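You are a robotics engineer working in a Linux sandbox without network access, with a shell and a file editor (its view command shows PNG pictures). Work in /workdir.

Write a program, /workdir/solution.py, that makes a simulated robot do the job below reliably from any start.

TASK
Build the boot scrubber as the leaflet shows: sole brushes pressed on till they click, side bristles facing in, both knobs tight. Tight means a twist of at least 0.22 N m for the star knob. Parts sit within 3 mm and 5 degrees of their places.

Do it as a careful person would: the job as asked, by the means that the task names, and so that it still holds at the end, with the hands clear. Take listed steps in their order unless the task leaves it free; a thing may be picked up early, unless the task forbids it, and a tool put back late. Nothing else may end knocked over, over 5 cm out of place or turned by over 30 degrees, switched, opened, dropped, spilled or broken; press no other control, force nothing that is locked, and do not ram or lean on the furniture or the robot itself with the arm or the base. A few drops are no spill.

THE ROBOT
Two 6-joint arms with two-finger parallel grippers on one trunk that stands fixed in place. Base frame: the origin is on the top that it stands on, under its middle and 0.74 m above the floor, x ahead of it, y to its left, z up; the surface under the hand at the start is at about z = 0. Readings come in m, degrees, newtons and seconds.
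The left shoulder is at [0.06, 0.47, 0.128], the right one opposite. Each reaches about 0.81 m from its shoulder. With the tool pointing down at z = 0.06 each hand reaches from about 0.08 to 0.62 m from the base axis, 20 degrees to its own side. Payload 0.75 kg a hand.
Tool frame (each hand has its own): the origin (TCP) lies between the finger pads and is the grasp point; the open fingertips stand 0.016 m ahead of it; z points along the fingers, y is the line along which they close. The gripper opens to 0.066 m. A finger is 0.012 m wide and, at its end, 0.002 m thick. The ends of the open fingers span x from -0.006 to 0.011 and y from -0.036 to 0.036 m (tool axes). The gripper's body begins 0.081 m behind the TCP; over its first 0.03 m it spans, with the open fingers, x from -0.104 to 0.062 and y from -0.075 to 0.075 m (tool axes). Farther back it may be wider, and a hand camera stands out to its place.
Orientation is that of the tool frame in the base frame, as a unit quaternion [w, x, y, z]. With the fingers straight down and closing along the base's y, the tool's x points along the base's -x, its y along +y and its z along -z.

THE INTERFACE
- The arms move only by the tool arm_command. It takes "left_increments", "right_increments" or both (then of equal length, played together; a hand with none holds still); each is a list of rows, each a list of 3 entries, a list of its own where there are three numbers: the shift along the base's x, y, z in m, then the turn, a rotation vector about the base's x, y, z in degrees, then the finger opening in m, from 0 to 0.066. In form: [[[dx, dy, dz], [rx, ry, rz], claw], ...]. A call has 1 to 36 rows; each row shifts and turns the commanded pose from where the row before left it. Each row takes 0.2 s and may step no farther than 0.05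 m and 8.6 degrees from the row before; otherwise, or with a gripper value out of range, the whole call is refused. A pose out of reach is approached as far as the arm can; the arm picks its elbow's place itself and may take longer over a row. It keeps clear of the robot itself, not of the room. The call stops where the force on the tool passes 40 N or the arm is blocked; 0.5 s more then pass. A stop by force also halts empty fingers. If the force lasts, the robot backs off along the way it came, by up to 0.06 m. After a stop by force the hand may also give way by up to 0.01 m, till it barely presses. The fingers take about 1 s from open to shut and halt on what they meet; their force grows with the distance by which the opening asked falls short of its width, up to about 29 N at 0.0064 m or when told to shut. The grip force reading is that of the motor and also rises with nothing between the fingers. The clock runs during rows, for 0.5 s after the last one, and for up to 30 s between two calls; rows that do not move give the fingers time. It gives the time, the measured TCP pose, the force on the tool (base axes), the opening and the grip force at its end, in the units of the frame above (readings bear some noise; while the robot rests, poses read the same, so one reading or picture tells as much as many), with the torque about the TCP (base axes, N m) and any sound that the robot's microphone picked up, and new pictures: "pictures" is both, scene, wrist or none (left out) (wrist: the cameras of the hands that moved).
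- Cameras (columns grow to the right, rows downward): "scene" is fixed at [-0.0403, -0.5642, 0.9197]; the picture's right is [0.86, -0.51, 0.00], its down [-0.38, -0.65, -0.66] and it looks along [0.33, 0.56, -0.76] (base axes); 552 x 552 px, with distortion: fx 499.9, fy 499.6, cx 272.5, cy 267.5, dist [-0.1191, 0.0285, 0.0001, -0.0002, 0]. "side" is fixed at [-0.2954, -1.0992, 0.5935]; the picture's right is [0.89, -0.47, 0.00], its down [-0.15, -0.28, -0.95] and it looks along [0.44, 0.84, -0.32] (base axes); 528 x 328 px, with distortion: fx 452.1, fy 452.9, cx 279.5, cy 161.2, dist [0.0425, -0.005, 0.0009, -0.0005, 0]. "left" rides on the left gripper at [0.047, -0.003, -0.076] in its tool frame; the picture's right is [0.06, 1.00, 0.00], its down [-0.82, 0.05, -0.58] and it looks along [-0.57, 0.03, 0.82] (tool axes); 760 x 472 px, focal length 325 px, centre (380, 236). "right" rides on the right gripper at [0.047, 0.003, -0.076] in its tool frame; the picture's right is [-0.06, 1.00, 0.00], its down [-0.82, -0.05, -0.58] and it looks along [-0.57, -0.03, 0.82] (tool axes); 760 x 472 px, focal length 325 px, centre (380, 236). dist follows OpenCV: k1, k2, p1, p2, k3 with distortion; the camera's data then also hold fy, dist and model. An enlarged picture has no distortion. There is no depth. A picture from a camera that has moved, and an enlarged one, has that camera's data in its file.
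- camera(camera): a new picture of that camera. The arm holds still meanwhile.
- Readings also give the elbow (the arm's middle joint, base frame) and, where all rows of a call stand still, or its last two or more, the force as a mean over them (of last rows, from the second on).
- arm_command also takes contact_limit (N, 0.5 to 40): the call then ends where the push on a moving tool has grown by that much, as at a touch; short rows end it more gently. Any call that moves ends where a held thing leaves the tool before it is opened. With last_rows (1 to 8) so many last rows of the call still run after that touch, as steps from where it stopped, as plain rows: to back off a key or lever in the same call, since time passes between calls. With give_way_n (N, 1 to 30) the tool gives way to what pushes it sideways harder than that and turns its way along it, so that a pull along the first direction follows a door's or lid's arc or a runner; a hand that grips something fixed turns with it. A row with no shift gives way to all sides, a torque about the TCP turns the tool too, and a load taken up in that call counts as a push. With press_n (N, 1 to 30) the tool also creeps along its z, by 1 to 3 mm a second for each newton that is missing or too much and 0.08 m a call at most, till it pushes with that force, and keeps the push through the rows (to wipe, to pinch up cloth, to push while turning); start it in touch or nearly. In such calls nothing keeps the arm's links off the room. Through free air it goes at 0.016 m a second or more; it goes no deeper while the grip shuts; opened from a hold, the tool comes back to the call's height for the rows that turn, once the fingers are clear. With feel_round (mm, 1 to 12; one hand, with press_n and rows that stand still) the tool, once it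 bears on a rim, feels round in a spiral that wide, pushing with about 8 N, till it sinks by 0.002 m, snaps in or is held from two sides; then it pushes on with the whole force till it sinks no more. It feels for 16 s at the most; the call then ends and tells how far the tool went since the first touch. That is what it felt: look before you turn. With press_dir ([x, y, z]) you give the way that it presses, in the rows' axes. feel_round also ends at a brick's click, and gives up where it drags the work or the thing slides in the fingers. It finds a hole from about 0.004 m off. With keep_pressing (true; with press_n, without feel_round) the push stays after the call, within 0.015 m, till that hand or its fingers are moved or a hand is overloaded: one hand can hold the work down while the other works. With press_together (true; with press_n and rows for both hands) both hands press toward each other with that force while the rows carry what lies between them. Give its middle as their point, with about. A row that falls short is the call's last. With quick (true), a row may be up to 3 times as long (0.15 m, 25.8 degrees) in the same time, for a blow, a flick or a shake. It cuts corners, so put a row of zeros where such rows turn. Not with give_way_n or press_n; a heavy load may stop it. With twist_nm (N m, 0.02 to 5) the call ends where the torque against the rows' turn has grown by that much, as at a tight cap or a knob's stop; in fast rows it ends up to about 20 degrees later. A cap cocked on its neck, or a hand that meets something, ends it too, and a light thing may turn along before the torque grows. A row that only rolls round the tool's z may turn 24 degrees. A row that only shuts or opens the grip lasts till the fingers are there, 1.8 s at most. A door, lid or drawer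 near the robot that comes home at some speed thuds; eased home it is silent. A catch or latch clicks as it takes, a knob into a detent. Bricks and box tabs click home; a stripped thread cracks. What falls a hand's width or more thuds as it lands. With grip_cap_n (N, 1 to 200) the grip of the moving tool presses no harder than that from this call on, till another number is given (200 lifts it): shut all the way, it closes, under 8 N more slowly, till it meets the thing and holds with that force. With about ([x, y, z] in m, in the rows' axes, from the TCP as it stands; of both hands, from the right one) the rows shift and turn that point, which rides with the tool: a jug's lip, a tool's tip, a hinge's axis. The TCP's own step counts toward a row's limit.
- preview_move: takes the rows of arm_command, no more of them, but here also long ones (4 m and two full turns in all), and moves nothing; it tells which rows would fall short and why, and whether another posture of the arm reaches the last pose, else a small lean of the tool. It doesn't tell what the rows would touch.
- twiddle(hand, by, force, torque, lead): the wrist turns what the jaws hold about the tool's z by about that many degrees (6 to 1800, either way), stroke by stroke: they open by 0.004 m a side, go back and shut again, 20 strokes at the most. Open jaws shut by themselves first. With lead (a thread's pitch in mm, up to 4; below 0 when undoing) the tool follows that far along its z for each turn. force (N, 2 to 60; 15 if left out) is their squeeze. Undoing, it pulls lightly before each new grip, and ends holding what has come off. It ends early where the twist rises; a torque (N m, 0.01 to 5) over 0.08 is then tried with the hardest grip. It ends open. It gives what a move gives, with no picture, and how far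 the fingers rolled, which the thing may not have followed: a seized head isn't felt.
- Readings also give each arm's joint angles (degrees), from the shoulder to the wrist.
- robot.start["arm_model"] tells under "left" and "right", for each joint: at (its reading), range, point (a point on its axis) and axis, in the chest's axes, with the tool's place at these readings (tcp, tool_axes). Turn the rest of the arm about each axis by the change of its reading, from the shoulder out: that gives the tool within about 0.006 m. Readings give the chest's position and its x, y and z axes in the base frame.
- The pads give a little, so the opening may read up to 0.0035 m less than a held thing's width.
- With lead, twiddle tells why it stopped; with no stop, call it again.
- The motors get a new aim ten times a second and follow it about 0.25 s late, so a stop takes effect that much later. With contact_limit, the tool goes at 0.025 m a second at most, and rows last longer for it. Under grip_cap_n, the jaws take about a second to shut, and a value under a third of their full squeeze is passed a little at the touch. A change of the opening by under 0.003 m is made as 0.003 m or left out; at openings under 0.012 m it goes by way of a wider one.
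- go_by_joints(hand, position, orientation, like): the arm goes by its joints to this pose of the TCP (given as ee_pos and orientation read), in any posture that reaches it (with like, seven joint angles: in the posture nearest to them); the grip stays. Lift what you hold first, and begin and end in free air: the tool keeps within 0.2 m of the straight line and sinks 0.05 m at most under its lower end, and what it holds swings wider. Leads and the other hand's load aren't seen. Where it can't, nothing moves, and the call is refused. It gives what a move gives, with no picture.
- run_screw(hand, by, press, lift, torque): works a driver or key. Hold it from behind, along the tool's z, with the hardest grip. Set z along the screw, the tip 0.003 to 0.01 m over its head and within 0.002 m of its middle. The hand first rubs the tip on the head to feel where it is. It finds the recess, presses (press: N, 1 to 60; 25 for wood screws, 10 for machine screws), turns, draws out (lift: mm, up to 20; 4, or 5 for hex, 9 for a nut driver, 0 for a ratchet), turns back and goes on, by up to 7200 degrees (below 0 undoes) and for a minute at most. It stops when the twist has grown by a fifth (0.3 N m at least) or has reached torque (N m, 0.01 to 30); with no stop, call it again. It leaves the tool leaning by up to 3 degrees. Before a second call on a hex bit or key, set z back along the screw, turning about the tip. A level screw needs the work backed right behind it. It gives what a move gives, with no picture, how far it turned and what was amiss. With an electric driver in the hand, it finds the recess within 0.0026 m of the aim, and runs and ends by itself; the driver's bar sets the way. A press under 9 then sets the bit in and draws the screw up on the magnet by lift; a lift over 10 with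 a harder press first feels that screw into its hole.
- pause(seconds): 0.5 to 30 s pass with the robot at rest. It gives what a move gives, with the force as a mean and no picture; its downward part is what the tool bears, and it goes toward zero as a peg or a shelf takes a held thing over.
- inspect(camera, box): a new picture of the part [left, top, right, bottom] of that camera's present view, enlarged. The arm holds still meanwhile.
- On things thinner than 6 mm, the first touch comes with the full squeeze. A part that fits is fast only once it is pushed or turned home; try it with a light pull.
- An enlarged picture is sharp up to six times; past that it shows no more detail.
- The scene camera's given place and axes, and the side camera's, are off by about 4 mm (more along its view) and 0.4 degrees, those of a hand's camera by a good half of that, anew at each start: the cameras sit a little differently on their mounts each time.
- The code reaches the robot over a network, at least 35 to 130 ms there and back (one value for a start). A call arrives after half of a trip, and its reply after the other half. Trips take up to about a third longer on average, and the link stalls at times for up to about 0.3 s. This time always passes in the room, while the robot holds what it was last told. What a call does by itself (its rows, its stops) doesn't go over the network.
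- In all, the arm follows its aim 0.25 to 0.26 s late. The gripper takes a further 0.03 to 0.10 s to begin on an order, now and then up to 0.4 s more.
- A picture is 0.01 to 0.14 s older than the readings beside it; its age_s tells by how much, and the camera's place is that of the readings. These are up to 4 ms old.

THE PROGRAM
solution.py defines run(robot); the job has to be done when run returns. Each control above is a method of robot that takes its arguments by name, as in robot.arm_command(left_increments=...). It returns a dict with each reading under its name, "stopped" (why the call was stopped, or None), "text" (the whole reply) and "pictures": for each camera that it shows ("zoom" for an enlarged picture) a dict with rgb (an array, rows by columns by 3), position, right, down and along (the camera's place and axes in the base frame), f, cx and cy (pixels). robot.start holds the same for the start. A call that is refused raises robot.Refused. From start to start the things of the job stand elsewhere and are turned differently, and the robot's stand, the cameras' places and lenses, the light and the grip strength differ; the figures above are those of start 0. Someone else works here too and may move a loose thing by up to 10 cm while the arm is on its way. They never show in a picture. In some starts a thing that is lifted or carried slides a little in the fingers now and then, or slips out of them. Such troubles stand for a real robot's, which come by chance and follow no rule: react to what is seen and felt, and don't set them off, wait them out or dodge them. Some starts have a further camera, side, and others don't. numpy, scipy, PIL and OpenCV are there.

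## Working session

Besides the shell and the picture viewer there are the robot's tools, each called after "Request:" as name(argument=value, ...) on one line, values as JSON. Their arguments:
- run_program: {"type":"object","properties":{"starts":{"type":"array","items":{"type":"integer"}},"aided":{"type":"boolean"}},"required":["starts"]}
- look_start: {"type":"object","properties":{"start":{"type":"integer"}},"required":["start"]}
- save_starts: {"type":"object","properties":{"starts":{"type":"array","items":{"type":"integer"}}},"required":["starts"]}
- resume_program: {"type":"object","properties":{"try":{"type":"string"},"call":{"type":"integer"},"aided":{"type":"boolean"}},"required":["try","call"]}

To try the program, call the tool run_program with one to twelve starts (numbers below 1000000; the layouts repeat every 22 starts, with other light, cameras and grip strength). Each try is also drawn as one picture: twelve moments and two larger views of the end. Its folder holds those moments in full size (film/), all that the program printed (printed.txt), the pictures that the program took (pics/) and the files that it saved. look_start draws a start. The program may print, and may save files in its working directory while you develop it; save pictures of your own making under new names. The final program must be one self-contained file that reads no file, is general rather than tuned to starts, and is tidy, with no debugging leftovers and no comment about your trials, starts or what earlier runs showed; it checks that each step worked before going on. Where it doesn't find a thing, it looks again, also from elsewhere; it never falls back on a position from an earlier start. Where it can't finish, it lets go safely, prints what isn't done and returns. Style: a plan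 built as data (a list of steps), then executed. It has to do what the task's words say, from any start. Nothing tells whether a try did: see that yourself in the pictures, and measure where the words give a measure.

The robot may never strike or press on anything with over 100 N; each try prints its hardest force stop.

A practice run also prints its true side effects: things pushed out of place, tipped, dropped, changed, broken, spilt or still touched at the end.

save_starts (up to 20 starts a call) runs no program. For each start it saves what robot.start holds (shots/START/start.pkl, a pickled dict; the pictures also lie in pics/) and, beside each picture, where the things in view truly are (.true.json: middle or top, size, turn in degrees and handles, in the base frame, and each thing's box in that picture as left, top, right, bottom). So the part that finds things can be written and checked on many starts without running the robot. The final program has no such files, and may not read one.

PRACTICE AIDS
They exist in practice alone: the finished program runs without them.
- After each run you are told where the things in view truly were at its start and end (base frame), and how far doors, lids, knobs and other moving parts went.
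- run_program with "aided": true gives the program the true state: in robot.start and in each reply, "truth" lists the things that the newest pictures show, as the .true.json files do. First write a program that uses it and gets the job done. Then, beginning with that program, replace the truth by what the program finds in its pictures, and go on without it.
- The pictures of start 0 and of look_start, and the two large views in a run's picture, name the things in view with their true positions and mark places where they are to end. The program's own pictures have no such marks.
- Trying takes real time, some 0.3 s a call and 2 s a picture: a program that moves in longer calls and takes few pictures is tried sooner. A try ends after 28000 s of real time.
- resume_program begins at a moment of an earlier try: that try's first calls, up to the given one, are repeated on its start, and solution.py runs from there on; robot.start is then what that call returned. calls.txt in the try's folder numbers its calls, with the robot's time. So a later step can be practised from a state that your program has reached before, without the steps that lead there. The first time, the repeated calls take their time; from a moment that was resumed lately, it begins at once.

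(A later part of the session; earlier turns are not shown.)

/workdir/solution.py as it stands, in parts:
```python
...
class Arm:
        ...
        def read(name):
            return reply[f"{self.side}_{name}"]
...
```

Request:
run_program(starts=[200,201,202,203,204])

```text
start 200: the program ran to its end; ended at 2071 s after 871 calls; force stops 0; side effects: none; picture: runs/055_start200/film.png
truly, at the start (base frame, m): scrubber frame middle [0.318, 0.105, 0.061], turned -92.0 degrees; mud bar middle [0.469, 0.143, 0.038], turned -88.0 degrees; blue side brush middle [0.186, -0.106, 0.033], turned -83.0 degrees; blue side brush middle [0.197, -0.193, 0.033], turned -83.0 degrees; black sole brush middle [0.524, 0.44, 0.017], turned 87.0 degrees; yellow sole brush middle [0.25, 0.276, 0.031], turned -90.0 degrees; black sole brush middle [0.231, 0.363, 0.025], turned 122.0 degrees; star knob middle [0.299, 0.507, 0.015], turned -51.0 degrees; star knob middle [0.41, 0.301, 0.023], turned -153.0 degrees; yellow glove cap middle [0.4, -0.385, 0.036], turned -90.0 degrees; blower unit middle [0.316, -0.6, 0.043], turned -90.0 degrees; blue filter cover middle [0.26, -0.348, 0.022], turned -90.0 degrees; orange boot nozzle middle [0.383, -0.311, 0.048], turned -90.0 degrees; short tube middle [0.475, -0.385, 0.052], turned -90.0 degrees; long tube middle [0.475, -0.311, 0.082], turned -90.0 degrees; cover board middle [0.36, -0.348, 0.012], turned -90.0 degrees
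truly, at the end (base frame, m): scrubber frame middle [0.318, 0.105, 0.061], turned -92.0 degrees; mud bar middle [0.229, 0.108, 0.038], turned -92.0 degrees; blue side brush middle [0.338, 0.188, 0.085], turned 89.0 degrees; blue side brush middle [0.333, 0.021, 0.085], turned -90.0 degrees; black sole brush middle [0.337, 0.154, 0.031], turned -92.0 degrees; yellow sole brush middle [0.336, 0.104, 0.031], turned -92.0 degrees; black sole brush middle [0.334, 0.054, 0.031], turned 88.0 degrees; star knob middle [0.339, 0.204, 0.124], turned -163.0 degrees; star knob middle [0.333, 0.004, 0.124], turned 74.0 degrees; sole brush board middle [0.29, 0.34, 0.004], turned -90.0 degrees; air filter middle [0.26, -0.892, 0.019], turned 0.0 degrees; handle board middle [0.26, -1.08, 0.074], turned 0.0 degrees; long green panel middle [0.26, -1.12, 0.029], turned 0.0 degrees; bar holder middle [0.468, 0.143, 0.011], turned -88.0 degrees; orange boot nozzle middle [0.383, -0.889, 0.048], turned -90.0 degrees; filter board middle [0.36, -0.852, 0.012], turned -90.0 degrees
Done: yellow sole brush on the middle pins
Done: first black sole brush on outer pins
Setback: the part isn't held as it should be
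Setback: the part isn't held as it should be
Setback: the black sole brush wasn't found
Done: second black sole brush on outer pins
Done: mud bar in its slots
Done: first side brush on its stud
Done: second side brush on its stud
Done: first star knob tight
Done: second star knob tight

start 201: the program ran to its end; ended at 1593 s after 635 calls; force stops 0; side effects: none; picture: runs/055_start201/film.png
truly, at the start (base frame, m): scrubber frame middle [0.279, 0.106, 0.061], turned -88.0 degrees; mud bar middle [0.466, 0.134, 0.038], turned -74.0 degrees; blue side brush middle [0.338, -0.109, 0.033], turned -78.0 degrees; blue side brush middle [0.356, -0.195, 0.033], turned -78.0 degrees; black sole brush middle [0.326, 0.371, 0.025], turned -113.0 degrees; yellow sole brush middle [0.317, 0.287, 0.031], turned -92.0 degrees; black sole brush middle [0.361, 0.497, 0.021], turned 89.0 degrees; star knob middle [0.506, 0.386, 0.016], turned -92.0 degrees; star knob middle [0.474, 0.335, 0.023], turned -16.0 degrees; yellow glove cap middle [0.4, -0.385, 0.036], turned -90.0 degrees; blower unit middle [0.316, -0.6, 0.043], turned -90.0 degrees; blue filter cover middle [0.26, -0.348, 0.022], turned -90.0 degrees; orange boot nozzle middle [0.383, -0.311, 0.048], turned -90.0 degrees; short tube middle [0.475, -0.385, 0.052], turned -90.0 degrees; long tube middle [0.475, -0.311, 0.082], turned -90.0 degrees; cover board middle [0.36, -0.348, 0.012], turned -90.0 degrees
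truly, at the end (base frame, m): scrubber frame middle [0.279, 0.106, 0.061], turned -88.0 degrees; mud bar middle [0.191, 0.103, 0.038], turned -88.0 degrees; blue side brush middle [0.293, 0.191, 0.085], turned 92.0 degrees; blue side brush middle [0.3, 0.022, 0.085], turned -88.0 degrees; black sole brush middle [0.295, 0.157, 0.031], turned 92.0 degrees; yellow sole brush middle [0.297, 0.107, 0.031], turned -88.0 degrees; black sole brush middle [0.299, 0.057, 0.031], turned 92.0 degrees; star knob middle [0.301, 0.007, 0.124], turned -41.0 degrees; star knob middle [0.293, 0.207, 0.124], turned -40.0 degrees; sole brush board middle [0.359, 0.349, 0.004], turned -92.0 degrees; air filter middle [0.26, -0.892, 0.019], turned 0.0 degrees; handle board middle [0.26, -1.08, 0.074], turned 0.0 degrees; long green panel middle [0.26, -1.12, 0.029], turned 0.0 degrees; orange boot nozzle middle [0.383, -0.889, 0.048], turned -90.0 degrees; filter board middle [0.36, -0.852, 0.012], turned -90.0 degrees; bar holder middle [0.465, 0.134, 0.011], turned -75.0 degrees
Done: yellow sole brush on the middle pins
Done: first black sole brush on outer pins
Done: second black sole brush on outer pins
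Done: mud bar in its slots
Done: first side brush on its stud
Done: second side brush on its stud
Done: first star knob tight
Done: second star knob tight

start 202: the program ran to its end; ended at 1474 s after 598 calls; force stops 0; side effects: none; picture: runs/055_start202/film.png
truly, at the start (base frame, m): scrubber frame middle [0.271, 0.124, 0.061], turned -90.0 degrees; mud bar middle [0.441, 0.079, 0.038], turned -83.0 degrees; blue side brush middle [0.316, -0.1, 0.033], turned -83.0 degrees; blue side brush middle [0.326, -0.187, 0.033], turned -83.0 degrees; black sole brush middle [0.241, 0.366, 0.025], turned -91.0 degrees; yellow sole brush middle [0.29, 0.291, 0.031], turned -90.0 degrees; black sole brush middle [0.288, 0.501, 0.021], turned 108.0 degrees; star knob middle [0.546, 0.396, 0.015], turned 73.0 degrees; star knob middle [0.45, 0.496, 0.015], turned -155.0 degrees; yellow glove cap middle [0.4, -0.385, 0.036], turned -90.0 degrees; blower unit middle [0.316, -0.6, 0.043], turned -90.0 degrees; sole brush board middle [0.33, 0.355, 0.004], turned -90.0 degrees; blue filter cover middle [0.26, -0.348, 0.022], turned -90.0 degrees; orange boot nozzle middle [0.383, -0.311, 0.048], turned -90.0 degrees; short tube middle [0.475, -0.385, 0.052], turned -90.0 degrees; long tube middle [0.475, -0.311, 0.082], turned -90.0 degrees
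truly, at the end (base frame, m): scrubber frame middle [0.271, 0.124, 0.061], turned -90.0 degrees; mud bar middle [0.183, 0.125, 0.038], turned -90.0 degrees; blue side brush middle [0.289, 0.208, 0.085], turned 90.0 degrees; blue side brush middle [0.289, 0.04, 0.085], turned -90.0 degrees; black sole brush middle [0.289, 0.074, 0.031], turned -90.0 degrees; yellow sole brush middle [0.289, 0.124, 0.031], turned -90.0 degrees; black sole brush middle [0.289, 0.174, 0.031], turned -90.0 degrees; star knob middle [0.289, 0.224, 0.124], turned 6.0 degrees; star knob middle [0.289, 0.024, 0.124], turned 138.0 degrees; sole brush board middle [0.33, 0.355, 0.004], turned -90.0 degrees; air filter middle [0.26, -0.892, 0.019], turned 0.0 degrees; handle board middle [0.26, -1.08, 0.074], turned 0.0 degrees; long green panel middle [0.26, -1.12, 0.029], turned 0.0 degrees; orange boot nozzle middle [0.383, -0.889, 0.048], turned -90.0 degrees; filter board middle [0.36, -0.852, 0.012], turned -90.0 degrees; long green panel middle [0.26, -1.16, 0.029], turned 0.0 degrees
Done: yellow sole brush on the middle pins
Done: first black sole brush on outer pins
Done: second black sole brush on outer pins
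Done: mud bar in its slots
Done: first side brush on its stud
Done: second side brush on its stud
Done: first star knob tight
Done: second star knob tight

start 203: the program ran to its end; ended at 1522 s after 603 calls; force stops 0; side effects: none; picture: runs/055_start203/film.png
truly, at the start (base frame, m): scrubber frame middle [0.28, 0.112, 0.061], turned -89.0 degrees; mud bar middle [0.478, 0.145, 0.038], turned -93.0 degrees; blue side brush middle [0.266, -0.102, 0.033], turned -100.0 degrees; blue side brush middle [0.251, -0.189, 0.033], turned -100.0 degrees; black sole brush middle [0.29, 0.355, 0.031], turned -90.0 degrees; yellow sole brush middle [0.29, 0.291, 0.031], turned -90.0 degrees; black sole brush middle [0.276, 0.447, 0.024], turned 103.0 degrees; star knob middle [0.404, 0.413, 0.023], turned 113.0 degrees; star knob middle [0.499, 0.492, 0.015], turned -62.0 degrees; sole brush board middle [0.33, 0.355, 0.004], turned -90.0 degrees; yellow glove cap middle [0.4, -0.385, 0.036], turned -90.0 degrees; blower unit middle [0.316, -0.6, 0.043], turned -90.0 degrees; blue filter cover middle [0.26, -0.348, 0.022], turned -90.0 degrees; orange boot nozzle middle [0.383, -0.311, 0.048], turned -90.0 degrees; short tube middle [0.475, -0.385, 0.052], turned -90.0 degrees; long tube middle [0.475, -0.311, 0.082], turned -90.0 degrees
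truly, at the end (base frame, m): scrubber frame middle [0.28, 0.113, 0.061], turned -89.0 degrees; mud bar middle [0.192, 0.11, 0.038], turned -89.0 degrees; blue side brush middle [0.296, 0.197, 0.085], turned 91.0 degrees; blue side brush middle [0.298, 0.029, 0.085], turned -88.0 degrees; black sole brush middle [0.297, 0.163, 0.031], turned -89.0 degrees; yellow sole brush middle [0.298, 0.113, 0.031], turned -89.0 degrees; black sole brush middle [0.299, 0.063, 0.031], turned 91.0 degrees; star knob middle [0.3, 0.013, 0.124], turned 35.0 degrees; star knob middle [0.296, 0.213, 0.124], turned -160.0 degrees; sole brush board middle [0.33, 0.355, 0.004], turned -90.0 degrees; air filter middle [0.26, -0.892, 0.019], turned 0.0 degrees; handle board middle [0.26, -1.08, 0.074], turned 0.0 degrees; long green panel middle [0.26, -1.12, 0.029], turned 0.0 degrees; orange boot nozzle middle [0.383, -0.889, 0.048], turned -90.0 degrees; bar holder middle [0.476, 0.146, 0.011], turned -93.0 degrees; filter board middle [0.36, -0.852, 0.012], turned -90.0 degrees
Setback: the yellow sole brush has moved
Done: yellow sole brush on the middle pins
Done: first black sole brush on outer pins
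Done: second black sole brush on outer pins
Done: mud bar in its slots
Done: first side brush on its stud
Done: second side brush on its stud
Done: first star knob tight
Done: second star knob tight

start 204: the program ran to its end; ended at 1660 s after 676 calls; force stops 0; side effects: none; picture: runs/055_start204/film.png
truly, at the start (base frame, m): scrubber frame middle [0.254, 0.112, 0.061], turned -19.0 degrees; mud bar middle [0.483, 0.063, 0.038], turned -93.0 degrees; blue side brush middle [0.421, -0.107, 0.032], turned 86.0 degrees; blue side brush middle [0.307, -0.187, 0.033], turned -99.0 degrees; black sole brush middle [0.249, 0.364, 0.031], turned -93.0 degrees; yellow sole brush middle [0.246, 0.3, 0.031], turned -93.0 degrees; black sole brush middle [0.294, 0.479, 0.022], turned 87.0 degrees; star knob middle [0.56, 0.38, 0.015], turned -39.0 degrees; star knob middle [0.462, 0.216, 0.015], turned 74.0 degrees; yellow glove cap middle [0.4, -0.385, 0.036], turned -90.0 degrees; blower unit middle [0.316, -0.6, 0.043], turned -90.0 degrees; blue filter cover middle [0.26, -0.348, 0.022], turned -90.0 degrees; orange boot nozzle middle [0.383, -0.311, 0.048], turned -90.0 degrees; short tube middle [0.475, -0.385, 0.052], turned -90.0 degrees; long tube middle [0.475, -0.311, 0.082], turned -90.0 degrees; cover board middle [0.36, -0.348, 0.012], turned -90.0 degrees
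truly, at the end (base frame, m): scrubber frame middle [0.254, 0.112, 0.061], turned -19.0 degrees; mud bar middle [0.226, 0.029, 0.038], turned 161.0 degrees; blue side brush middle [0.339, 0.102, 0.085], turned -19.0 degrees; blue side brush middle [0.18, 0.157, 0.085], turned 162.0 degrees; black sole brush middle [0.212, 0.146, 0.031], turned 161.0 degrees; yellow sole brush middle [0.259, 0.129, 0.031], turned -19.0 degrees; black sole brush middle [0.307, 0.113, 0.031], turned 161.0 degrees; star knob middle [0.354, 0.097, 0.124], turned 133.0 degrees; star knob middle [0.165, 0.162, 0.124], turned 14.0 degrees; sole brush board middle [0.289, 0.363, 0.004], turned -93.0 degrees; air filter middle [0.26, -0.892, 0.019], turned 0.0 degrees; handle board middle [0.26, -1.08, 0.074], turned 0.0 degrees; long green panel middle [0.26, -1.12, 0.029], turned 0.0 degrees; orange boot nozzle middle [0.383, -0.889, 0.048], turned -90.0 degrees; filter board middle [0.36, -0.852, 0.012], turned -90.0 degrees; yellow glove cap middle [0.4, -0.815, 0.036], turned -90.0 degrees
Done: yellow sole brush on the middle pins
Done: first black sole brush on outer pins
Setback: the left arm was stopped: stopped in row 7 (left hand): the held thing left the tool; the commanded pose is now the measured one
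Setback: the part isn't held as it should be
Done: second black sole brush on outer pins
Done: mud bar in its slots
Done: first side brush on its stud
Done: second side brush on its stud
Done: first star knob tight
Done: second star knob tight
```

```bash
cd /workdir; ls runs/055_start200; ls runs/055_start200/film; grep -c "" runs/055_start200/calls.txt; sed -n 1,3p runs/055_start200/calls.txt | cut -c1-250; tail -22 runs/055_start200/calls.txt | cut -c1-200
```

```text
calls.txt
film
film.png
pics
printed.txt
solution.py
00_0s.png
01_60s.png
02_105s.png
03_196s.png
04_324s.png
05_505s.png
06_706s.png
07_974s.png
08_1211s.png
09_1502s.png
10_1761s.png
11_2071s.png
871
1 0.9 s go_by_joints
2 5.6 s arm_command
3 5.7 s inspect
850 2023.1 s arm_command
851 2023.9 s arm_command
852 2025.3 s arm_command
853 2032.5 s arm_command
854 2034.1 s arm_command
855 2038.0 s arm_command
856 2039.2 s arm_command
857 2040.4 s arm_command
858 2041.6 s arm_command
859 2042.7 s arm_command
860 2043.9 s arm_command
861 2045.3 s arm_command
862 2047.1 s arm_command
863 2048.0 s go_by_joints
864 2053.9 s arm_command
865 2055.2 s arm_command
866 2055.3 s camera
867 2060.9 s arm_command
868 2061.0 s camera
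869 2069.2 s arm_command
870 2070.5 s arm_command
871 2070.6 s inspect
```

View /workdir/runs/055_start200/film.png

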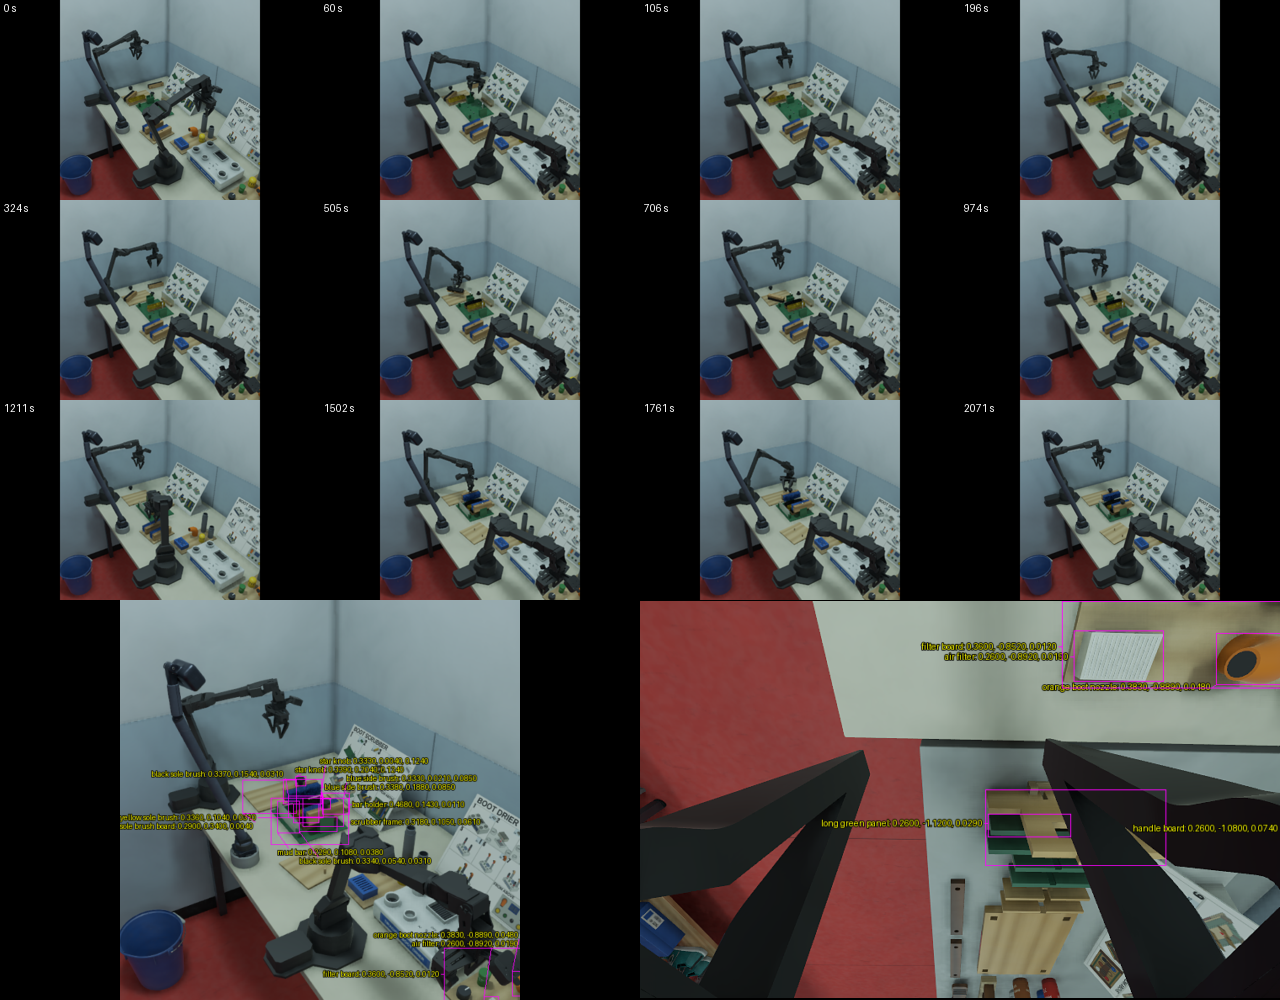

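Request:
run_program(starts=[205,206,207,208,209])

```text
start 205: the program ran to its end; ended at 1575 s after 673 calls; force stops 0; side effects: none; picture: runs/056_start205/film.png
truly, at the start (base frame, m): scrubber frame middle [0.216, 0.093, 0.061], turned 180.0 degrees; mud bar middle [0.433, 0.009, 0.038], turned -79.0 degrees; blue side brush middle [0.292, -0.1, 0.033], turned 58.0 degrees; blue side brush middle [0.232, -0.186, 0.033], turned -111.0 degrees; black sole brush middle [0.472, 0.492, 0.017], turned 105.0 degrees; yellow sole brush middle [0.492, 0.344, 0.017], turned 177.0 degrees; black sole brush middle [0.244, 0.386, 0.025], turned 73.0 degrees; star knob middle [0.36, 0.347, 0.023], turned -72.0 degrees; star knob middle [0.293, 0.285, 0.023], turned -149.0 degrees; yellow glove cap middle [0.4, -0.385, 0.036], turned -90.0 degrees; blower unit middle [0.316, -0.6, 0.043], turned -90.0 degrees; blue filter cover middle [0.26, -0.348, 0.022], turned -90.0 degrees; orange boot nozzle middle [0.383, -0.311, 0.048], turned -90.0 degrees; short tube middle [0.475, -0.385, 0.052], turned -90.0 degrees; long tube middle [0.475, -0.311, 0.082], turned -90.0 degrees; cover board middle [0.36, -0.348, 0.012], turned -90.0 degrees
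truly, at the end (base frame, m): scrubber frame middle [0.216, 0.093, 0.061], turned 180.0 degrees; mud bar middle [0.216, 0.181, 0.038], turned 180.0 degrees; blue side brush middle [0.132, 0.075, 0.085], turned 180.0 degrees; blue side brush middle [0.3, 0.075, 0.085], turned 0.0 degrees; black sole brush middle [0.266, 0.075, 0.031], turned 180.0 degrees; yellow sole brush middle [0.216, 0.075, 0.031], turned 180.0 degrees; black sole brush middle [0.166, 0.075, 0.031], turned 180.0 degrees; star knob middle [0.116, 0.075, 0.124], turned -135.0 degrees; star knob middle [0.316, 0.075, 0.124], turned 134.0 degrees; sole brush board middle [0.334, 0.346, 0.004], turned -91.0 degrees; air filter middle [0.26, -0.892, 0.019], turned 0.0 degrees; handle board middle [0.26, -1.08, 0.074], turned 0.0 degrees; long green panel middle [0.26, -1.12, 0.029], turned 0.0 degrees; orange boot nozzle middle [0.383, -0.889, 0.048], turned -90.0 degrees; filter board middle [0.36, -0.852, 0.012], turned -90.0 degrees; long green panel middle [0.26, -1.16, 0.029], turned 0.0 degrees
Done: yellow sole brush on the middle pins
Done: first black sole brush on outer pins
Done: second black sole brush on outer pins
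Done: mud bar in its slots
Done: first side brush on its stud
Done: second side brush on its stud
Done: first star knob tight
Done: second star knob tight

start 206: the program ran to its end; ended at 1952 s after 823 calls; force stops 0; side effects: none; picture: runs/056_start206/film.png
truly, at the start (base frame, m): scrubber frame middle [0.302, 0.108, 0.061], turned -89.0 degrees; mud bar middle [0.477, 0.044, 0.038], turned -105.0 degrees; blue side brush middle [0.407, -0.126, 0.033], turned -91.0 degrees; blue side brush middle [0.309, -0.216, 0.032], turned 87.0 degrees; black sole brush middle [0.332, 0.299, 0.025], turned 104.0 degrees; yellow sole brush middle [0.471, 0.411, 0.021], turned 0.0 degrees; black sole brush middle [0.289, 0.487, 0.021], turned 118.0 degrees; star knob middle [0.412, 0.525, 0.015], turned 75.0 degrees; star knob middle [0.477, 0.17, 0.015], turned -102.0 degrees; yellow glove cap middle [0.4, -0.385, 0.036], turned -90.0 degrees; blower unit middle [0.316, -0.6, 0.043], turned -90.0 degrees; blue filter cover middle [0.26, -0.348, 0.022], turned -90.0 degrees; orange boot nozzle middle [0.383, -0.311, 0.048], turned -90.0 degrees; short tube middle [0.475, -0.385, 0.052], turned -90.0 degrees; long tube middle [0.475, -0.311, 0.082], turned -90.0 degrees; sole brush board middle [0.33, 0.355, 0.004], turned -90.0 degrees
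truly, at the end (base frame, m): scrubber frame middle [0.302, 0.108, 0.061], turned -89.0 degrees; mud bar middle [0.215, 0.105, 0.038], turned 91.0 degrees; blue side brush middle [0.318, 0.192, 0.085], turned 91.0 degrees; blue side brush middle [0.322, 0.024, 0.085], turned -89.0 degrees; black sole brush middle [0.321, 0.059, 0.031], turned -89.0 degrees; yellow sole brush middle [0.32, 0.108, 0.031], turned 91.0 degrees; black sole brush middle [0.319, 0.158, 0.031], turned -89.0 degrees; star knob middle [0.323, 0.009, 0.124], turned -103.0 degrees; star knob middle [0.318, 0.208, 0.124], turned -102.0 degrees; sole brush board middle [0.33, 0.355, 0.004], turned -90.0 degrees; air filter middle [0.26, -0.892, 0.019], turned 0.0 degrees; handle board middle [0.26, -1.08, 0.074], turned 0.0 degrees; long green panel middle [0.26, -1.12, 0.029], turned 0.0 degrees; orange boot nozzle middle [0.383, -0.889, 0.048], turned -90.0 degrees; filter board middle [0.36, -0.852, 0.012], turned -90.0 degrees; long green panel middle [0.26, -1.16, 0.029], turned 0.0 degrees
Done: yellow sole brush on the middle pins
Done: first black sole brush on outer pins
Setback: the left arm was stopped: stopped in row 4 (left hand): the held thing left the tool; the commanded pose is now the measured one
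Setback: the left arm was stopped: stopped in row 6 (left hand): the held thing left the tool; the commanded pose is now the measured one
Done: second black sole brush on outer pins
Done: mud bar in its slots
Done: first side brush on its stud
Done: second side brush on its stud
Done: first star knob tight
Setback: the part isn't held as it should be
Setback: the part isn't held as it should be
Done: second star knob tight

start 207: the program ran to its end; ended at 1567 s after 654 calls; force stops 0; side effects: none; picture: runs/056_start207/film.png
truly, at the start (base frame, m): scrubber frame middle [0.213, 0.099, 0.061], turned -9.0 degrees; mud bar middle [0.452, 0.075, 0.038], turned -60.0 degrees; blue side brush middle [0.368, -0.08, 0.033], turned -98.0 degrees; blue side brush middle [0.219, -0.198, 0.033], turned 64.0 degrees; black sole brush middle [0.29, 0.355, 0.031], turned -90.0 degrees; yellow sole brush middle [0.29, 0.291, 0.031], turned -90.0 degrees; black sole brush middle [0.338, 0.478, 0.022], turned 64.0 degrees; star knob middle [0.183, 0.489, 0.015], turned 16.0 degrees; star knob middle [0.494, 0.307, 0.015], turned 131.0 degrees; yellow glove cap middle [0.4, -0.385, 0.036], turned -90.0 degrees; blower unit middle [0.316, -0.6, 0.043], turned -90.0 degrees; blue filter cover middle [0.26, -0.348, 0.022], turned -90.0 degrees; sole brush board middle [0.33, 0.355, 0.004], turned -90.0 degrees; orange boot nozzle middle [0.383, -0.311, 0.048], turned -90.0 degrees; short tube middle [0.475, -0.385, 0.052], turned -90.0 degrees; long tube middle [0.475, -0.311, 0.082], turned -90.0 degrees
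truly, at the end (base frame, m): scrubber frame middle [0.213, 0.1, 0.061], turned -9.0 degrees; mud bar middle [0.2, 0.013, 0.038], turned -9.0 degrees; blue side brush middle [0.298, 0.105, 0.085], turned -11.0 degrees; blue side brush middle [0.133, 0.13, 0.085], turned 171.0 degrees; black sole brush middle [0.265, 0.11, 0.031], turned 171.0 degrees; yellow sole brush middle [0.215, 0.118, 0.031], turned 171.0 degrees; black sole brush middle [0.166, 0.125, 0.031], turned 171.0 degrees; star knob middle [0.117, 0.133, 0.124], turned -143.0 degrees; star knob middle [0.314, 0.102, 0.124], turned 98.0 degrees; sole brush board middle [0.33, 0.355, 0.004], turned -90.0 degrees; air filter middle [0.26, -0.892, 0.019], turned 0.0 degrees; handle board middle [0.26, -1.08, 0.074], turned 0.0 degrees; long green panel middle [0.26, -1.12, 0.029], turned 0.0 degrees; orange boot nozzle middle [0.383, -0.889, 0.048], turned -90.0 degrees; filter board middle [0.36, -0.852, 0.012], turned -90.0 degrees; long green panel middle [0.26, -1.16, 0.029], turned 0.0 degrees
Setback: the yellow sole brush has moved
Done: yellow sole brush on the middle pins
Done: first black sole brush on outer pins
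Done: second black sole brush on outer pins
Done: mud bar in its slots
Done: first side brush on its stud
Done: second side brush on its stud
Done: first star knob tight
Done: second star knob tight

start 208: the program ran to its end; ended at 1615 s after 659 calls; force stops 0; side effects: none; picture: runs/056_start208/film.png
truly, at the start (base frame, m): scrubber frame middle [0.276, 0.116, 0.061], turned -93.0 degrees; mud bar middle [0.481, 0.074, 0.038], turned -88.0 degrees; blue side brush middle [0.447, -0.144, 0.025], turned -25.0 degrees; blue side brush middle [0.172, -0.158, 0.032], turned 122.0 degrees; black sole brush middle [0.29, 0.355, 0.031], turned -90.0 degrees; yellow sole brush middle [0.29, 0.291, 0.031], turned -90.0 degrees; black sole brush middle [0.314, 0.48, 0.022], turned 62.0 degrees; star knob middle [0.502, 0.379, 0.015], turned -153.0 degrees; star knob middle [0.421, 0.512, 0.015], turned 67.0 degrees; yellow glove cap middle [0.4, -0.385, 0.036], turned -90.0 degrees; blower unit middle [0.316, -0.6, 0.043], turned -90.0 degrees; blue filter cover middle [0.26, -0.348, 0.022], turned -90.0 degrees; orange boot nozzle middle [0.383, -0.311, 0.048], turned -90.0 degrees; short tube middle [0.475, -0.385, 0.052], turned -90.0 degrees; long tube middle [0.475, -0.311, 0.082], turned -90.0 degrees; cover board middle [0.36, -0.348, 0.012], turned -90.0 degrees
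truly, at the end (base frame, m): scrubber frame middle [0.276, 0.116, 0.061], turned -93.0 degrees; mud bar middle [0.188, 0.121, 0.038], turned -93.0 degrees; blue side brush middle [0.298, 0.199, 0.085], turned 86.0 degrees; blue side brush middle [0.29, 0.032, 0.085], turned -94.0 degrees; black sole brush middle [0.296, 0.165, 0.031], turned -93.0 degrees; yellow sole brush middle [0.294, 0.115, 0.031], turned -93.0 degrees; black sole brush middle [0.291, 0.065, 0.031], turned -93.0 degrees; star knob middle [0.289, 0.015, 0.124], turned -105.0 degrees; star knob middle [0.299, 0.215, 0.124], turned -45.0 degrees; sole brush board middle [0.33, 0.355, 0.004], turned -90.0 degrees; air filter middle [0.26, -0.892, 0.019], turned 0.0 degrees; handle board middle [0.26, -1.08, 0.074], turned 0.0 degrees; long green panel middle [0.26, -1.12, 0.029], turned 0.0 degrees; orange boot nozzle middle [0.383, -0.889, 0.048], turned -90.0 degrees; filter board middle [0.36, -0.852, 0.012], turned -90.0 degrees; long green panel middle [0.26, -1.16, 0.029], turned 0.0 degrees
Done: yellow sole brush on the middle pins
Done: first black sole brush on outer pins
Setback: the left arm was stopped: stopped in row 3 (left hand): the force on the tool changed by as much as was asked; the commanded pose now lies on the row's line, as far along as the tool got
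Done: second black sole brush on outer pins
Done: mud bar in its slots
Done: first side brush on its stud
Done: second side brush on its stud
Done: first star knob tight
Done: second star knob tight

start 209: the program ran to its end; ended at 1972 s after 856 calls; force stops 0; side effects: none; picture: runs/056_start209/film.png
truly, at the start (base frame, m): scrubber frame middle [0.278, 0.113, 0.061], turned -96.0 degrees; mud bar middle [0.443, 0.099, 0.038], turned -98.0 degrees; blue side brush middle [0.399, -0.145, 0.03], turned 102.0 degrees; blue side brush middle [0.171, -0.175, 0.033], turned 85.0 degrees; black sole brush middle [0.256, 0.45, 0.025], turned 152.0 degrees; yellow sole brush middle [0.3, 0.336, 0.025], turned -86.0 degrees; black sole brush middle [0.487, 0.483, 0.024], turned 50.0 degrees; star knob middle [0.447, 0.25, 0.015], turned -168.0 degrees; star knob middle [0.456, 0.404, 0.023], turned -173.0 degrees; sole brush board middle [0.37, 0.389, 0.004], turned -84.0 degrees; yellow glove cap middle [0.4, -0.385, 0.036], turned -90.0 degrees; blower unit middle [0.316, -0.6, 0.043], turned -90.0 degrees; blue filter cover middle [0.26, -0.348, 0.022], turned -90.0 degrees; orange boot nozzle middle [0.383, -0.311, 0.048], turned -90.0 degrees; short tube middle [0.475, -0.385, 0.052], turned -90.0 degrees; long tube middle [0.475, -0.311, 0.082], turned -90.0 degrees
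truly, at the end (base frame, m): scrubber frame middle [0.278, 0.113, 0.061], turned -96.0 degrees; mud bar middle [0.191, 0.122, 0.038], turned -96.0 degrees; blue side brush middle [0.304, 0.194, 0.085], turned 83.0 degrees; blue side brush middle [0.287, 0.027, 0.085], turned -96.0 degrees; black sole brush middle [0.291, 0.061, 0.031], turned -96.0 degrees; yellow sole brush middle [0.296, 0.111, 0.031], turned -96.0 degrees; black sole brush middle [0.301, 0.16, 0.031], turned 84.0 degrees; star knob middle [0.307, 0.21, 0.124], turned 133.0 degrees; star knob middle [0.286, 0.011, 0.124], turned 132.0 degrees; sole brush board middle [0.37, 0.389, 0.004], turned -84.0 degrees; air filter middle [0.26, -0.892, 0.019], turned 0.0 degrees; handle board middle [0.26, -1.08, 0.074], turned 0.0 degrees; long green panel middle [0.26, -1.12, 0.029], turned 0.0 degrees; orange boot nozzle middle [0.383, -0.889, 0.048], turned -90.0 degrees; filter board middle [0.36, -0.852, 0.012], turned -90.0 degrees; long green panel middle [0.26, -1.16, 0.029], turned 0.0 degrees
Setback: the part isn't held as it should be
Done: yellow sole brush on the middle pins
Setback: the black sole brush has moved
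Done: first black sole brush on outer pins
Setback: the part isn't held as it should be
Done: second black sole brush on outer pins
Done: mud bar in its slots
Setback: there is no clear way
Done: first side brush on its stud
Done: second side brush on its stud
Done: first star knob tight
Done: second star knob tight
```

```bash
cd /workdir; cmp solution.py runs/056_start209/solution.py && echo same; cat > tmp/endcheck.py <<'E'
"""true end poses (mm, deg) as told after each run: frame, bar, side x2, soles (black, yellow, black), knobs x2"""
import numpy as np,sys
D={
200:[(318,105,-92),(229,108,-92),(338,188,89),(333,21,-90),(337,154,-92),(336,104,-92),(334,54,88),(339,204),(333,4)],
201:[(279,106,-88),(191,103,-88),(293,191,92),(300,22,-88),(295,157,92),(297,107,-88),(299,57,92),(301,7),(293,207)],
202:[(271,124,-90),(183,125,-90),(289,208,90),(289,40,-90),(289,74,-90),(289,124,-90),(289,174,-90),(289,224),(289,24)],
203:[(280,113,-89),(192,110,-89),(296,197,91),(298,29,-88),(297,163,-89),(298,113,-89),(299,63,91),(300,13),(296,213)],
204:[(254,112,-19),(226,29,161),(339,102,-19),(180,157,162),(212,146,161),(259,129,-19),(307,113,161),(354,97),(165,162)],
205:[(216,93,180),(216,181,180),(132,75,180),(300,75,0),(266,75,180),(216,75,180),(166,75,180),(116,75),(316,75)],
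206:[(302,108,-89),(215,105,91),(318,192,91),(322,24,-89),(321,59,-89),(320,108,91),(319,158,-89),(323,9),(318,208)],
207:[(213,100,-9),(200,13,-9),(298,105,-11),(133,130,171),(265,110,171),(215,118,171),(166,125,171),(117,133),(314,102)],
208:[(276,116,-93),(188,121,-93),(298,199,86),(290,32,-94),(296,165,-93),(294,115,-93),(291,65,-93),(289,15),(299,215)],
209:[(278,113,-96),(191,122,-96),(304,194,83),(287,27,-96),(291,61,-96),(296,111,-96),(301,160,84),(307,210),(286,11)]}
exec(open('/workdir/tmp/more_ends.py').read())
W=[(0,-88),(84.5,18),(84.5,18),(50,18),(0,18),(50,18),(100,18),(100,18)]
for s,(f,*P) in D.items():
    a=np.radians(f[2]); R=np.array([[np.cos(a),np.sin(a)],[-np.sin(a),np.cos(a)]])
    L=[R@(np.array(p[:2])-f[:2]) for p in P]
    d=[np.hypot(abs(l[0])-w[0],l[1]-w[1]) for l,w in zip(L,W)]
    t=[abs((p[2]-f[2]+90)%180-90) for p in P if len(p)>2]
    print(s,'worst mm %.1f'%max(d),'worst deg',max(t))
E
echo "" > tmp/more_ends.py; python tmp/endcheck.py
python - <<'E'
import cv2,glob,numpy as np
ims=[]
for d in sorted(glob.glob('/workdir/runs/05[56]_*')):
    p=sorted(glob.glob(d+'/pics/*zoom*.png'))[-1]; i=cv2.resize(cv2.imread(p),(330,330)); cv2.putText(i,d[-3:],(5,22),0,.7,(0,0,255),2); ims.append(i)
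cv2.imwrite('/workdir/tmp/v.png',np.vstack([np.hstack(ims[:5]),np.hstack(ims[5:])]))
E
```

```text
same
200 worst mm 1.2 worst deg 2
201 worst mm 1.0 worst deg 0
202 worst mm 1.0 worst deg 0
203 worst mm 1.5 worst deg 1
204 worst mm 0.9 worst deg 1
205 worst mm 0.5 worst deg 0
206 worst mm 1.8 worst deg 0
207 worst mm 1.3 worst deg 2
208 worst mm 1.4 worst deg 1
209 worst mm 1.4 worst deg 1
```

View /workdir/tmp/v.png

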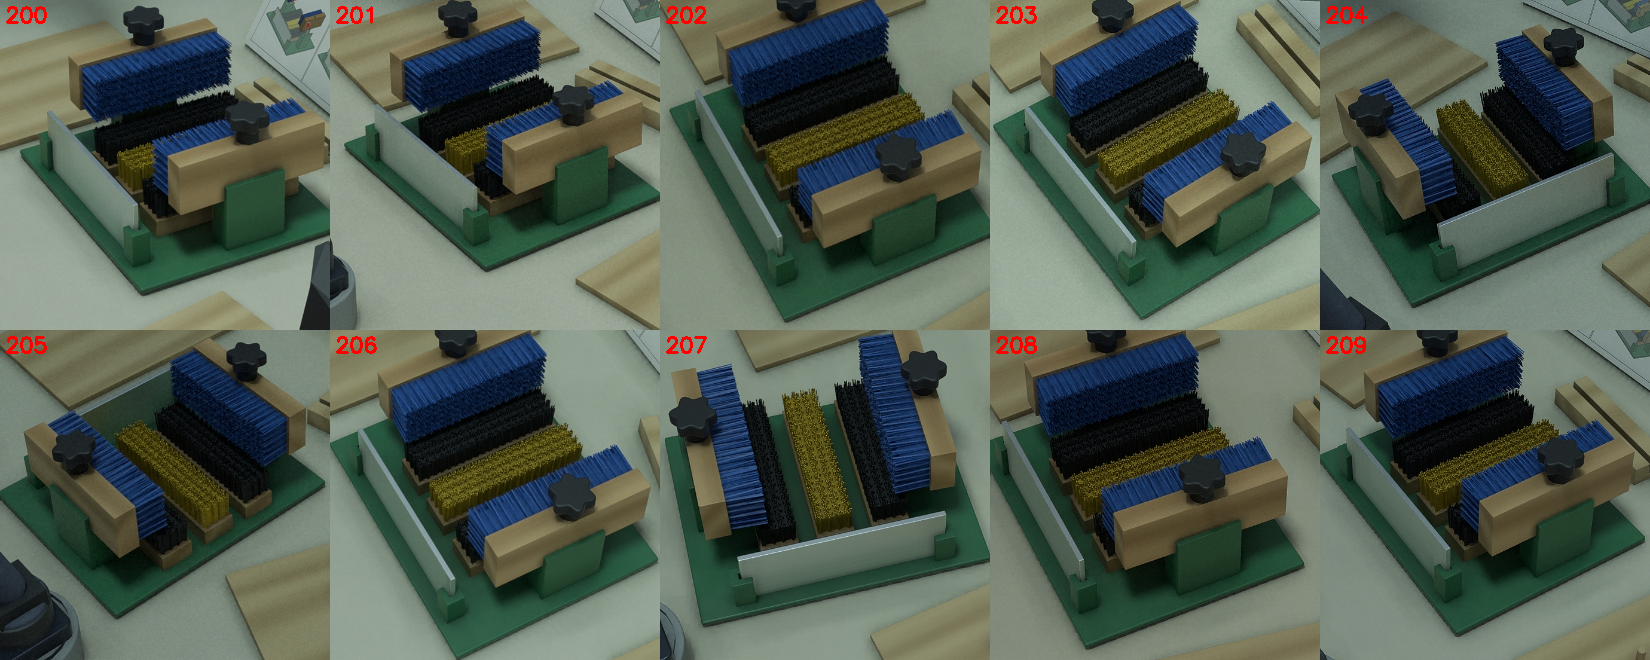

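Request:
run_program(starts=[210,211,212,213])

```text
start 210: the program ran to its end; ended at 1630 s after 670 calls; force stops 0; side effects: none; picture: runs/057_start210/film.png
truly, at the start (base frame, m): scrubber frame middle [0.213, 0.124, 0.061], turned 4.0 degrees; mud bar middle [0.417, 0.074, 0.038], turned -88.0 degrees; blue side brush middle [0.296, -0.094, 0.033], turned -87.0 degrees; blue side brush middle [0.3, -0.182, 0.033], turned -87.0 degrees; black sole brush middle [0.362, 0.503, 0.017], turned 84.0 degrees; yellow sole brush middle [0.181, 0.287, 0.025], turned -88.0 degrees; black sole brush middle [0.297, 0.351, 0.025], turned -172.0 degrees; star knob middle [0.417, 0.21, 0.015], turned -43.0 degrees; star knob middle [0.512, 0.359, 0.015], turned 170.0 degrees; sole brush board middle [0.295, 0.348, 0.004], turned -87.0 degrees; yellow glove cap middle [0.4, -0.385, 0.036], turned -90.0 degrees; blower unit middle [0.316, -0.6, 0.043], turned -90.0 degrees; blue filter cover middle [0.26, -0.348, 0.022], turned -90.0 degrees; orange boot nozzle middle [0.383, -0.311, 0.048], turned -90.0 degrees; short tube middle [0.475, -0.385, 0.052], turned -90.0 degrees; long tube middle [0.475, -0.311, 0.082], turned -90.0 degrees
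truly, at the end (base frame, m): scrubber frame middle [0.213, 0.124, 0.061], turned 4.0 degrees; mud bar middle [0.217, 0.037, 0.038], turned -176.0 degrees; blue side brush middle [0.295, 0.147, 0.085], turned 2.0 degrees; blue side brush middle [0.128, 0.136, 0.085], turned -177.0 degrees; black sole brush middle [0.161, 0.139, 0.031], turned -176.0 degrees; yellow sole brush middle [0.211, 0.142, 0.031], turned 4.0 degrees; black sole brush middle [0.261, 0.145, 0.031], turned 4.0 degrees; star knob middle [0.112, 0.135, 0.124], turned -129.0 degrees; star knob middle [0.311, 0.149, 0.124], turned 111.0 degrees; sole brush board middle [0.295, 0.348, 0.004], turned -87.0 degrees; air filter middle [0.26, -0.892, 0.019], turned 0.0 degrees; handle board middle [0.26, -1.08, 0.074], turned 0.0 degrees; long green panel middle [0.26, -1.12, 0.029], turned 0.0 degrees; orange boot nozzle middle [0.383, -0.889, 0.048], turned -90.0 degrees; filter board middle [0.36, -0.852, 0.012], turned -90.0 degrees; long green panel middle [0.26, -1.16, 0.029], turned 0.0 degrees
Setback: the part isn't held as it should be
Done: yellow sole brush on the middle pins
Done: first black sole brush on outer pins
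Setback: the black sole brush has moved
Done: second black sole brush on outer pins
Done: mud bar in its slots
Done: first side brush on its stud
Done: second side brush on its stud
Done: first star knob tight
Done: second star knob tight

start 211: the program ran to its end; ended at 1749 s after 728 calls; force stops 0; side effects: none; picture: runs/057_start211/film.png
truly, at the start (base frame, m): scrubber frame middle [0.241, 0.103, 0.061], turned -178.0 degrees; mud bar middle [0.441, 0.121, 0.038], turned -87.0 degrees; blue side brush middle [0.345, -0.088, 0.033], turned -88.0 degrees; blue side brush middle [0.319, -0.196, 0.033], turned -90.0 degrees; black sole brush middle [0.351, 0.328, 0.025], turned 81.0 degrees; yellow sole brush middle [0.272, 0.264, 0.031], turned -89.0 degrees; black sole brush middle [0.28, 0.487, 0.017], turned -63.0 degrees; star knob middle [0.512, 0.342, 0.015], turned 9.0 degrees; star knob middle [0.397, 0.406, 0.023], turned -7.0 degrees; yellow glove cap middle [0.4, -0.385, 0.036], turned -90.0 degrees; blower unit middle [0.316, -0.6, 0.043], turned -90.0 degrees; blue filter cover middle [0.26, -0.348, 0.022], turned -90.0 degrees; sole brush board middle [0.311, 0.328, 0.004], turned -89.0 degrees; orange boot nozzle middle [0.383, -0.311, 0.048], turned -90.0 degrees; short tube middle [0.475, -0.385, 0.052], turned -90.0 degrees; long tube middle [0.475, -0.311, 0.082], turned -90.0 degrees
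truly, at the end (base frame, m): scrubber frame middle [0.241, 0.105, 0.061], turned -177.0 degrees; mud bar middle [0.236, 0.193, 0.038], turned -177.0 degrees; blue side brush middle [0.158, 0.083, 0.085], turned -177.0 degrees; blue side brush middle [0.326, 0.091, 0.085], turned 3.0 degrees; black sole brush middle [0.292, 0.089, 0.031], turned -177.0 degrees; yellow sole brush middle [0.242, 0.087, 0.031], turned -177.0 degrees; black sole brush middle [0.192, 0.084, 0.031], turned 3.0 degrees; star knob middle [0.342, 0.092, 0.124], turned -164.0 degrees; star knob middle [0.142, 0.082, 0.124], turned -70.0 degrees; sole brush board middle [0.311, 0.329, 0.004], turned -89.0 degrees; air filter middle [0.26, -0.892, 0.019], turned 0.0 degrees; handle board middle [0.26, -1.08, 0.074], turned 0.0 degrees; long green panel middle [0.26, -1.12, 0.029], turned 0.0 degrees; orange boot nozzle middle [0.383, -0.889, 0.048], turned -90.0 degrees; bar holder middle [0.44, 0.121, 0.011], turned -87.0 degrees; filter board middle [0.36, -0.852, 0.012], turned -90.0 degrees
Done: yellow sole brush on the middle pins
Setback: the part isn't held as it should be
Done: first black sole brush on outer pins
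Setback: the left arm was stopped: stopped in row 6 (left hand): the held thing left the tool; the commanded pose is now the measured one
Setback: the left arm was stopped: stopped in row 5 (left hand): the held thing left the tool; the commanded pose is now the measured one
Setback: the left arm was stopped: stopped in row 6 (left hand): the held thing left the tool; the commanded pose is now the measured one
Done: second black sole brush on outer pins
Done: mud bar in its slots
Done: first side brush on its stud
Done: second side brush on its stud
Done: first star knob tight
Done: second star knob tight

start 212: the program ran to its end; ended at 1470 s after 603 calls; force stops 0; side effects: none; picture: runs/057_start212/film.png
truly, at the start (base frame, m): scrubber frame middle [0.324, 0.114, 0.061], turned -90.0 degrees; mud bar middle [0.473, 0.095, 0.038], turned -87.0 degrees; blue side brush middle [0.157, -0.129, 0.033], turned 56.0 degrees; blue side brush middle [0.346, -0.205, 0.032], turned 116.0 degrees; black sole brush middle [0.351, 0.389, 0.025], turned 96.0 degrees; yellow sole brush middle [0.295, 0.312, 0.031], turned -78.0 degrees; black sole brush middle [0.298, 0.484, 0.023], turned 94.0 degrees; star knob middle [0.483, 0.422, 0.015], turned -1.0 degrees; star knob middle [0.471, 0.337, 0.015], turned -58.0 degrees; sole brush board middle [0.322, 0.383, 0.004], turned -78.0 degrees; yellow glove cap middle [0.4, -0.385, 0.036], turned -90.0 degrees; blower unit middle [0.316, -0.6, 0.043], turned -90.0 degrees; blue filter cover middle [0.26, -0.348, 0.022], turned -90.0 degrees; orange boot nozzle middle [0.383, -0.311, 0.048], turned -90.0 degrees; short tube middle [0.475, -0.385, 0.052], turned -90.0 degrees; long tube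 middle [0.475, -0.311, 0.082], turned -90.0 degrees
truly, at the end (base frame, m): scrubber frame middle [0.323, 0.115, 0.061], turned -89.0 degrees; mud bar middle [0.235, 0.114, 0.038], turned -89.0 degrees; blue side brush middle [0.34, 0.199, 0.085], turned 91.0 degrees; blue side brush middle [0.342, 0.031, 0.085], turned -88.0 degrees; black sole brush middle [0.342, 0.065, 0.031], turned -89.0 degrees; yellow sole brush middle [0.341, 0.115, 0.031], turned -89.0 degrees; black sole brush middle [0.341, 0.165, 0.031], turned 91.0 degrees; star knob middle [0.34, 0.215, 0.124], turned -42.0 degrees; star knob middle [0.342, 0.015, 0.124], turned -104.0 degrees; sole brush board middle [0.321, 0.383, 0.004], turned -78.0 degrees; air filter middle [0.26, -0.892, 0.019], turned 0.0 degrees; handle board middle [0.26, -1.08, 0.074], turned 0.0 degrees; long green panel middle [0.26, -1.12, 0.029], turned 0.0 degrees; orange boot nozzle middle [0.383, -0.889, 0.048], turned -90.0 degrees; filter board middle [0.36, -0.852, 0.012], turned -90.0 degrees; long green panel middle [0.26, -1.16, 0.029], turned 0.0 degrees
Done: yellow sole brush on the middle pins
Done: first black sole brush on outer pins
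Done: second black sole brush on outer pins
Done: mud bar in its slots
Done: first side brush on its stud
Done: second side brush on its stud
Done: first star knob tight
Done: second star knob tight

start 213: the program ran to its end; ended at 1565 s after 649 calls; force stops 0; side effects: none; picture: runs/057_start213/film.png
truly, at the start (base frame, m): scrubber frame middle [0.269, 0.097, 0.061], turned 0.0 degrees; mud bar middle [0.451, 0.108, 0.038], turned -78.0 degrees; blue side brush middle [0.394, -0.09, 0.033], turned -89.0 degrees; blue side brush middle [0.395, -0.178, 0.033], turned -89.0 degrees; black sole brush middle [0.288, 0.494, 0.017], turned -113.0 degrees; yellow sole brush middle [0.513, 0.424, 0.017], turned -31.0 degrees; black sole brush middle [0.255, 0.389, 0.031], turned -87.0 degrees; star knob middle [0.199, 0.322, 0.023], turned -144.0 degrees; star knob middle [0.49, 0.284, 0.015], turned -69.0 degrees; sole brush board middle [0.299, 0.328, 0.004], turned -87.0 degrees; yellow glove cap middle [0.4, -0.385, 0.036], turned -90.0 degrees; blower unit middle [0.316, -0.6, 0.043], turned -90.0 degrees; blue filter cover middle [0.26, -0.348, 0.022], turned -90.0 degrees; orange boot nozzle middle [0.383, -0.311, 0.048], turned -90.0 degrees; short tube middle [0.475, -0.385, 0.052], turned -90.0 degrees; long tube middle [0.475, -0.311, 0.082], turned -90.0 degrees
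truly, at the end (base frame, m): scrubber frame middle [0.269, 0.098, 0.061], turned 0.0 degrees; mud bar middle [0.269, 0.01, 0.038], turned -180.0 degrees; blue side brush middle [0.352, 0.115, 0.085], turned 0.0 degrees; blue side brush middle [0.185, 0.116, 0.085], turned 179.0 degrees; black sole brush middle [0.219, 0.116, 0.031], turned 0.0 degrees; yellow sole brush middle [0.269, 0.116, 0.031], turned -180.0 degrees; black sole brush middle [0.319, 0.116, 0.031], turned -180.0 degrees; star knob middle [0.169, 0.116, 0.124], turned 166.0 degrees; star knob middle [0.369, 0.116, 0.124], turned -134.0 degrees; sole brush board middle [0.299, 0.328, 0.004], turned -87.0 degrees; air filter middle [0.26, -0.892, 0.019], turned 0.0 degrees; handle board middle [0.26, -1.08, 0.074], turned 0.0 degrees; long green panel middle [0.26, -1.12, 0.029], turned 0.0 degrees; orange boot nozzle middle [0.383, -0.889, 0.048], turned -90.0 degrees; filter board middle [0.36, -0.852, 0.012], turned -90.0 degrees; long green panel middle [0.26, -1.16, 0.029], turned 0.0 degrees
Setback: the left arm was stopped: stopped in row 5 (left hand): the held thing left the tool; the commanded pose is now the measured one
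Done: yellow sole brush on the middle pins
Done: first black sole brush on outer pins
Done: second black sole brush on outer pins
Done: mud bar in its slots
Done: first side brush on its stud
Done: second side brush on its stud
Done: first star knob tight
Done: second star knob tight
```

```bash
cd /workdir; cmp solution.py tmp/solution_055.py && echo same; cat > tmp/more_ends.py <<'E'
D.update({
210:[(213,124,4),(217,37,-176),(295,147,2),(128,136,-177),(161,139,-176),(211,142,4),(261,145,4),(112,135),(311,149)],
211:[(241,105,-177),(236,193,-177),(158,83,-177),(326,91,3),(292,89,-177),(242,87,-177),(192,84,3),(342,92),(142,82)],
212:[(323,115,-89),(235,114,-89),(340,199,91),(342,31,-88),(342,65,-89),(341,115,-89),(341,165,91),(340,215),(342,15)],
213:[(269,98,0),(269,10,-180),(352,115,0),(185,116,179),(219,116,0),(269,116,-180),(319,116,-180),(169,116),(369,116)]})
E
python tmp/endcheck.py | tail -4
```

```text
same
210 worst mm 2.3 worst deg 2
211 worst mm 0.7 worst deg 0
212 worst mm 0.9 worst deg 1
213 worst mm 1.8 worst deg 1
```

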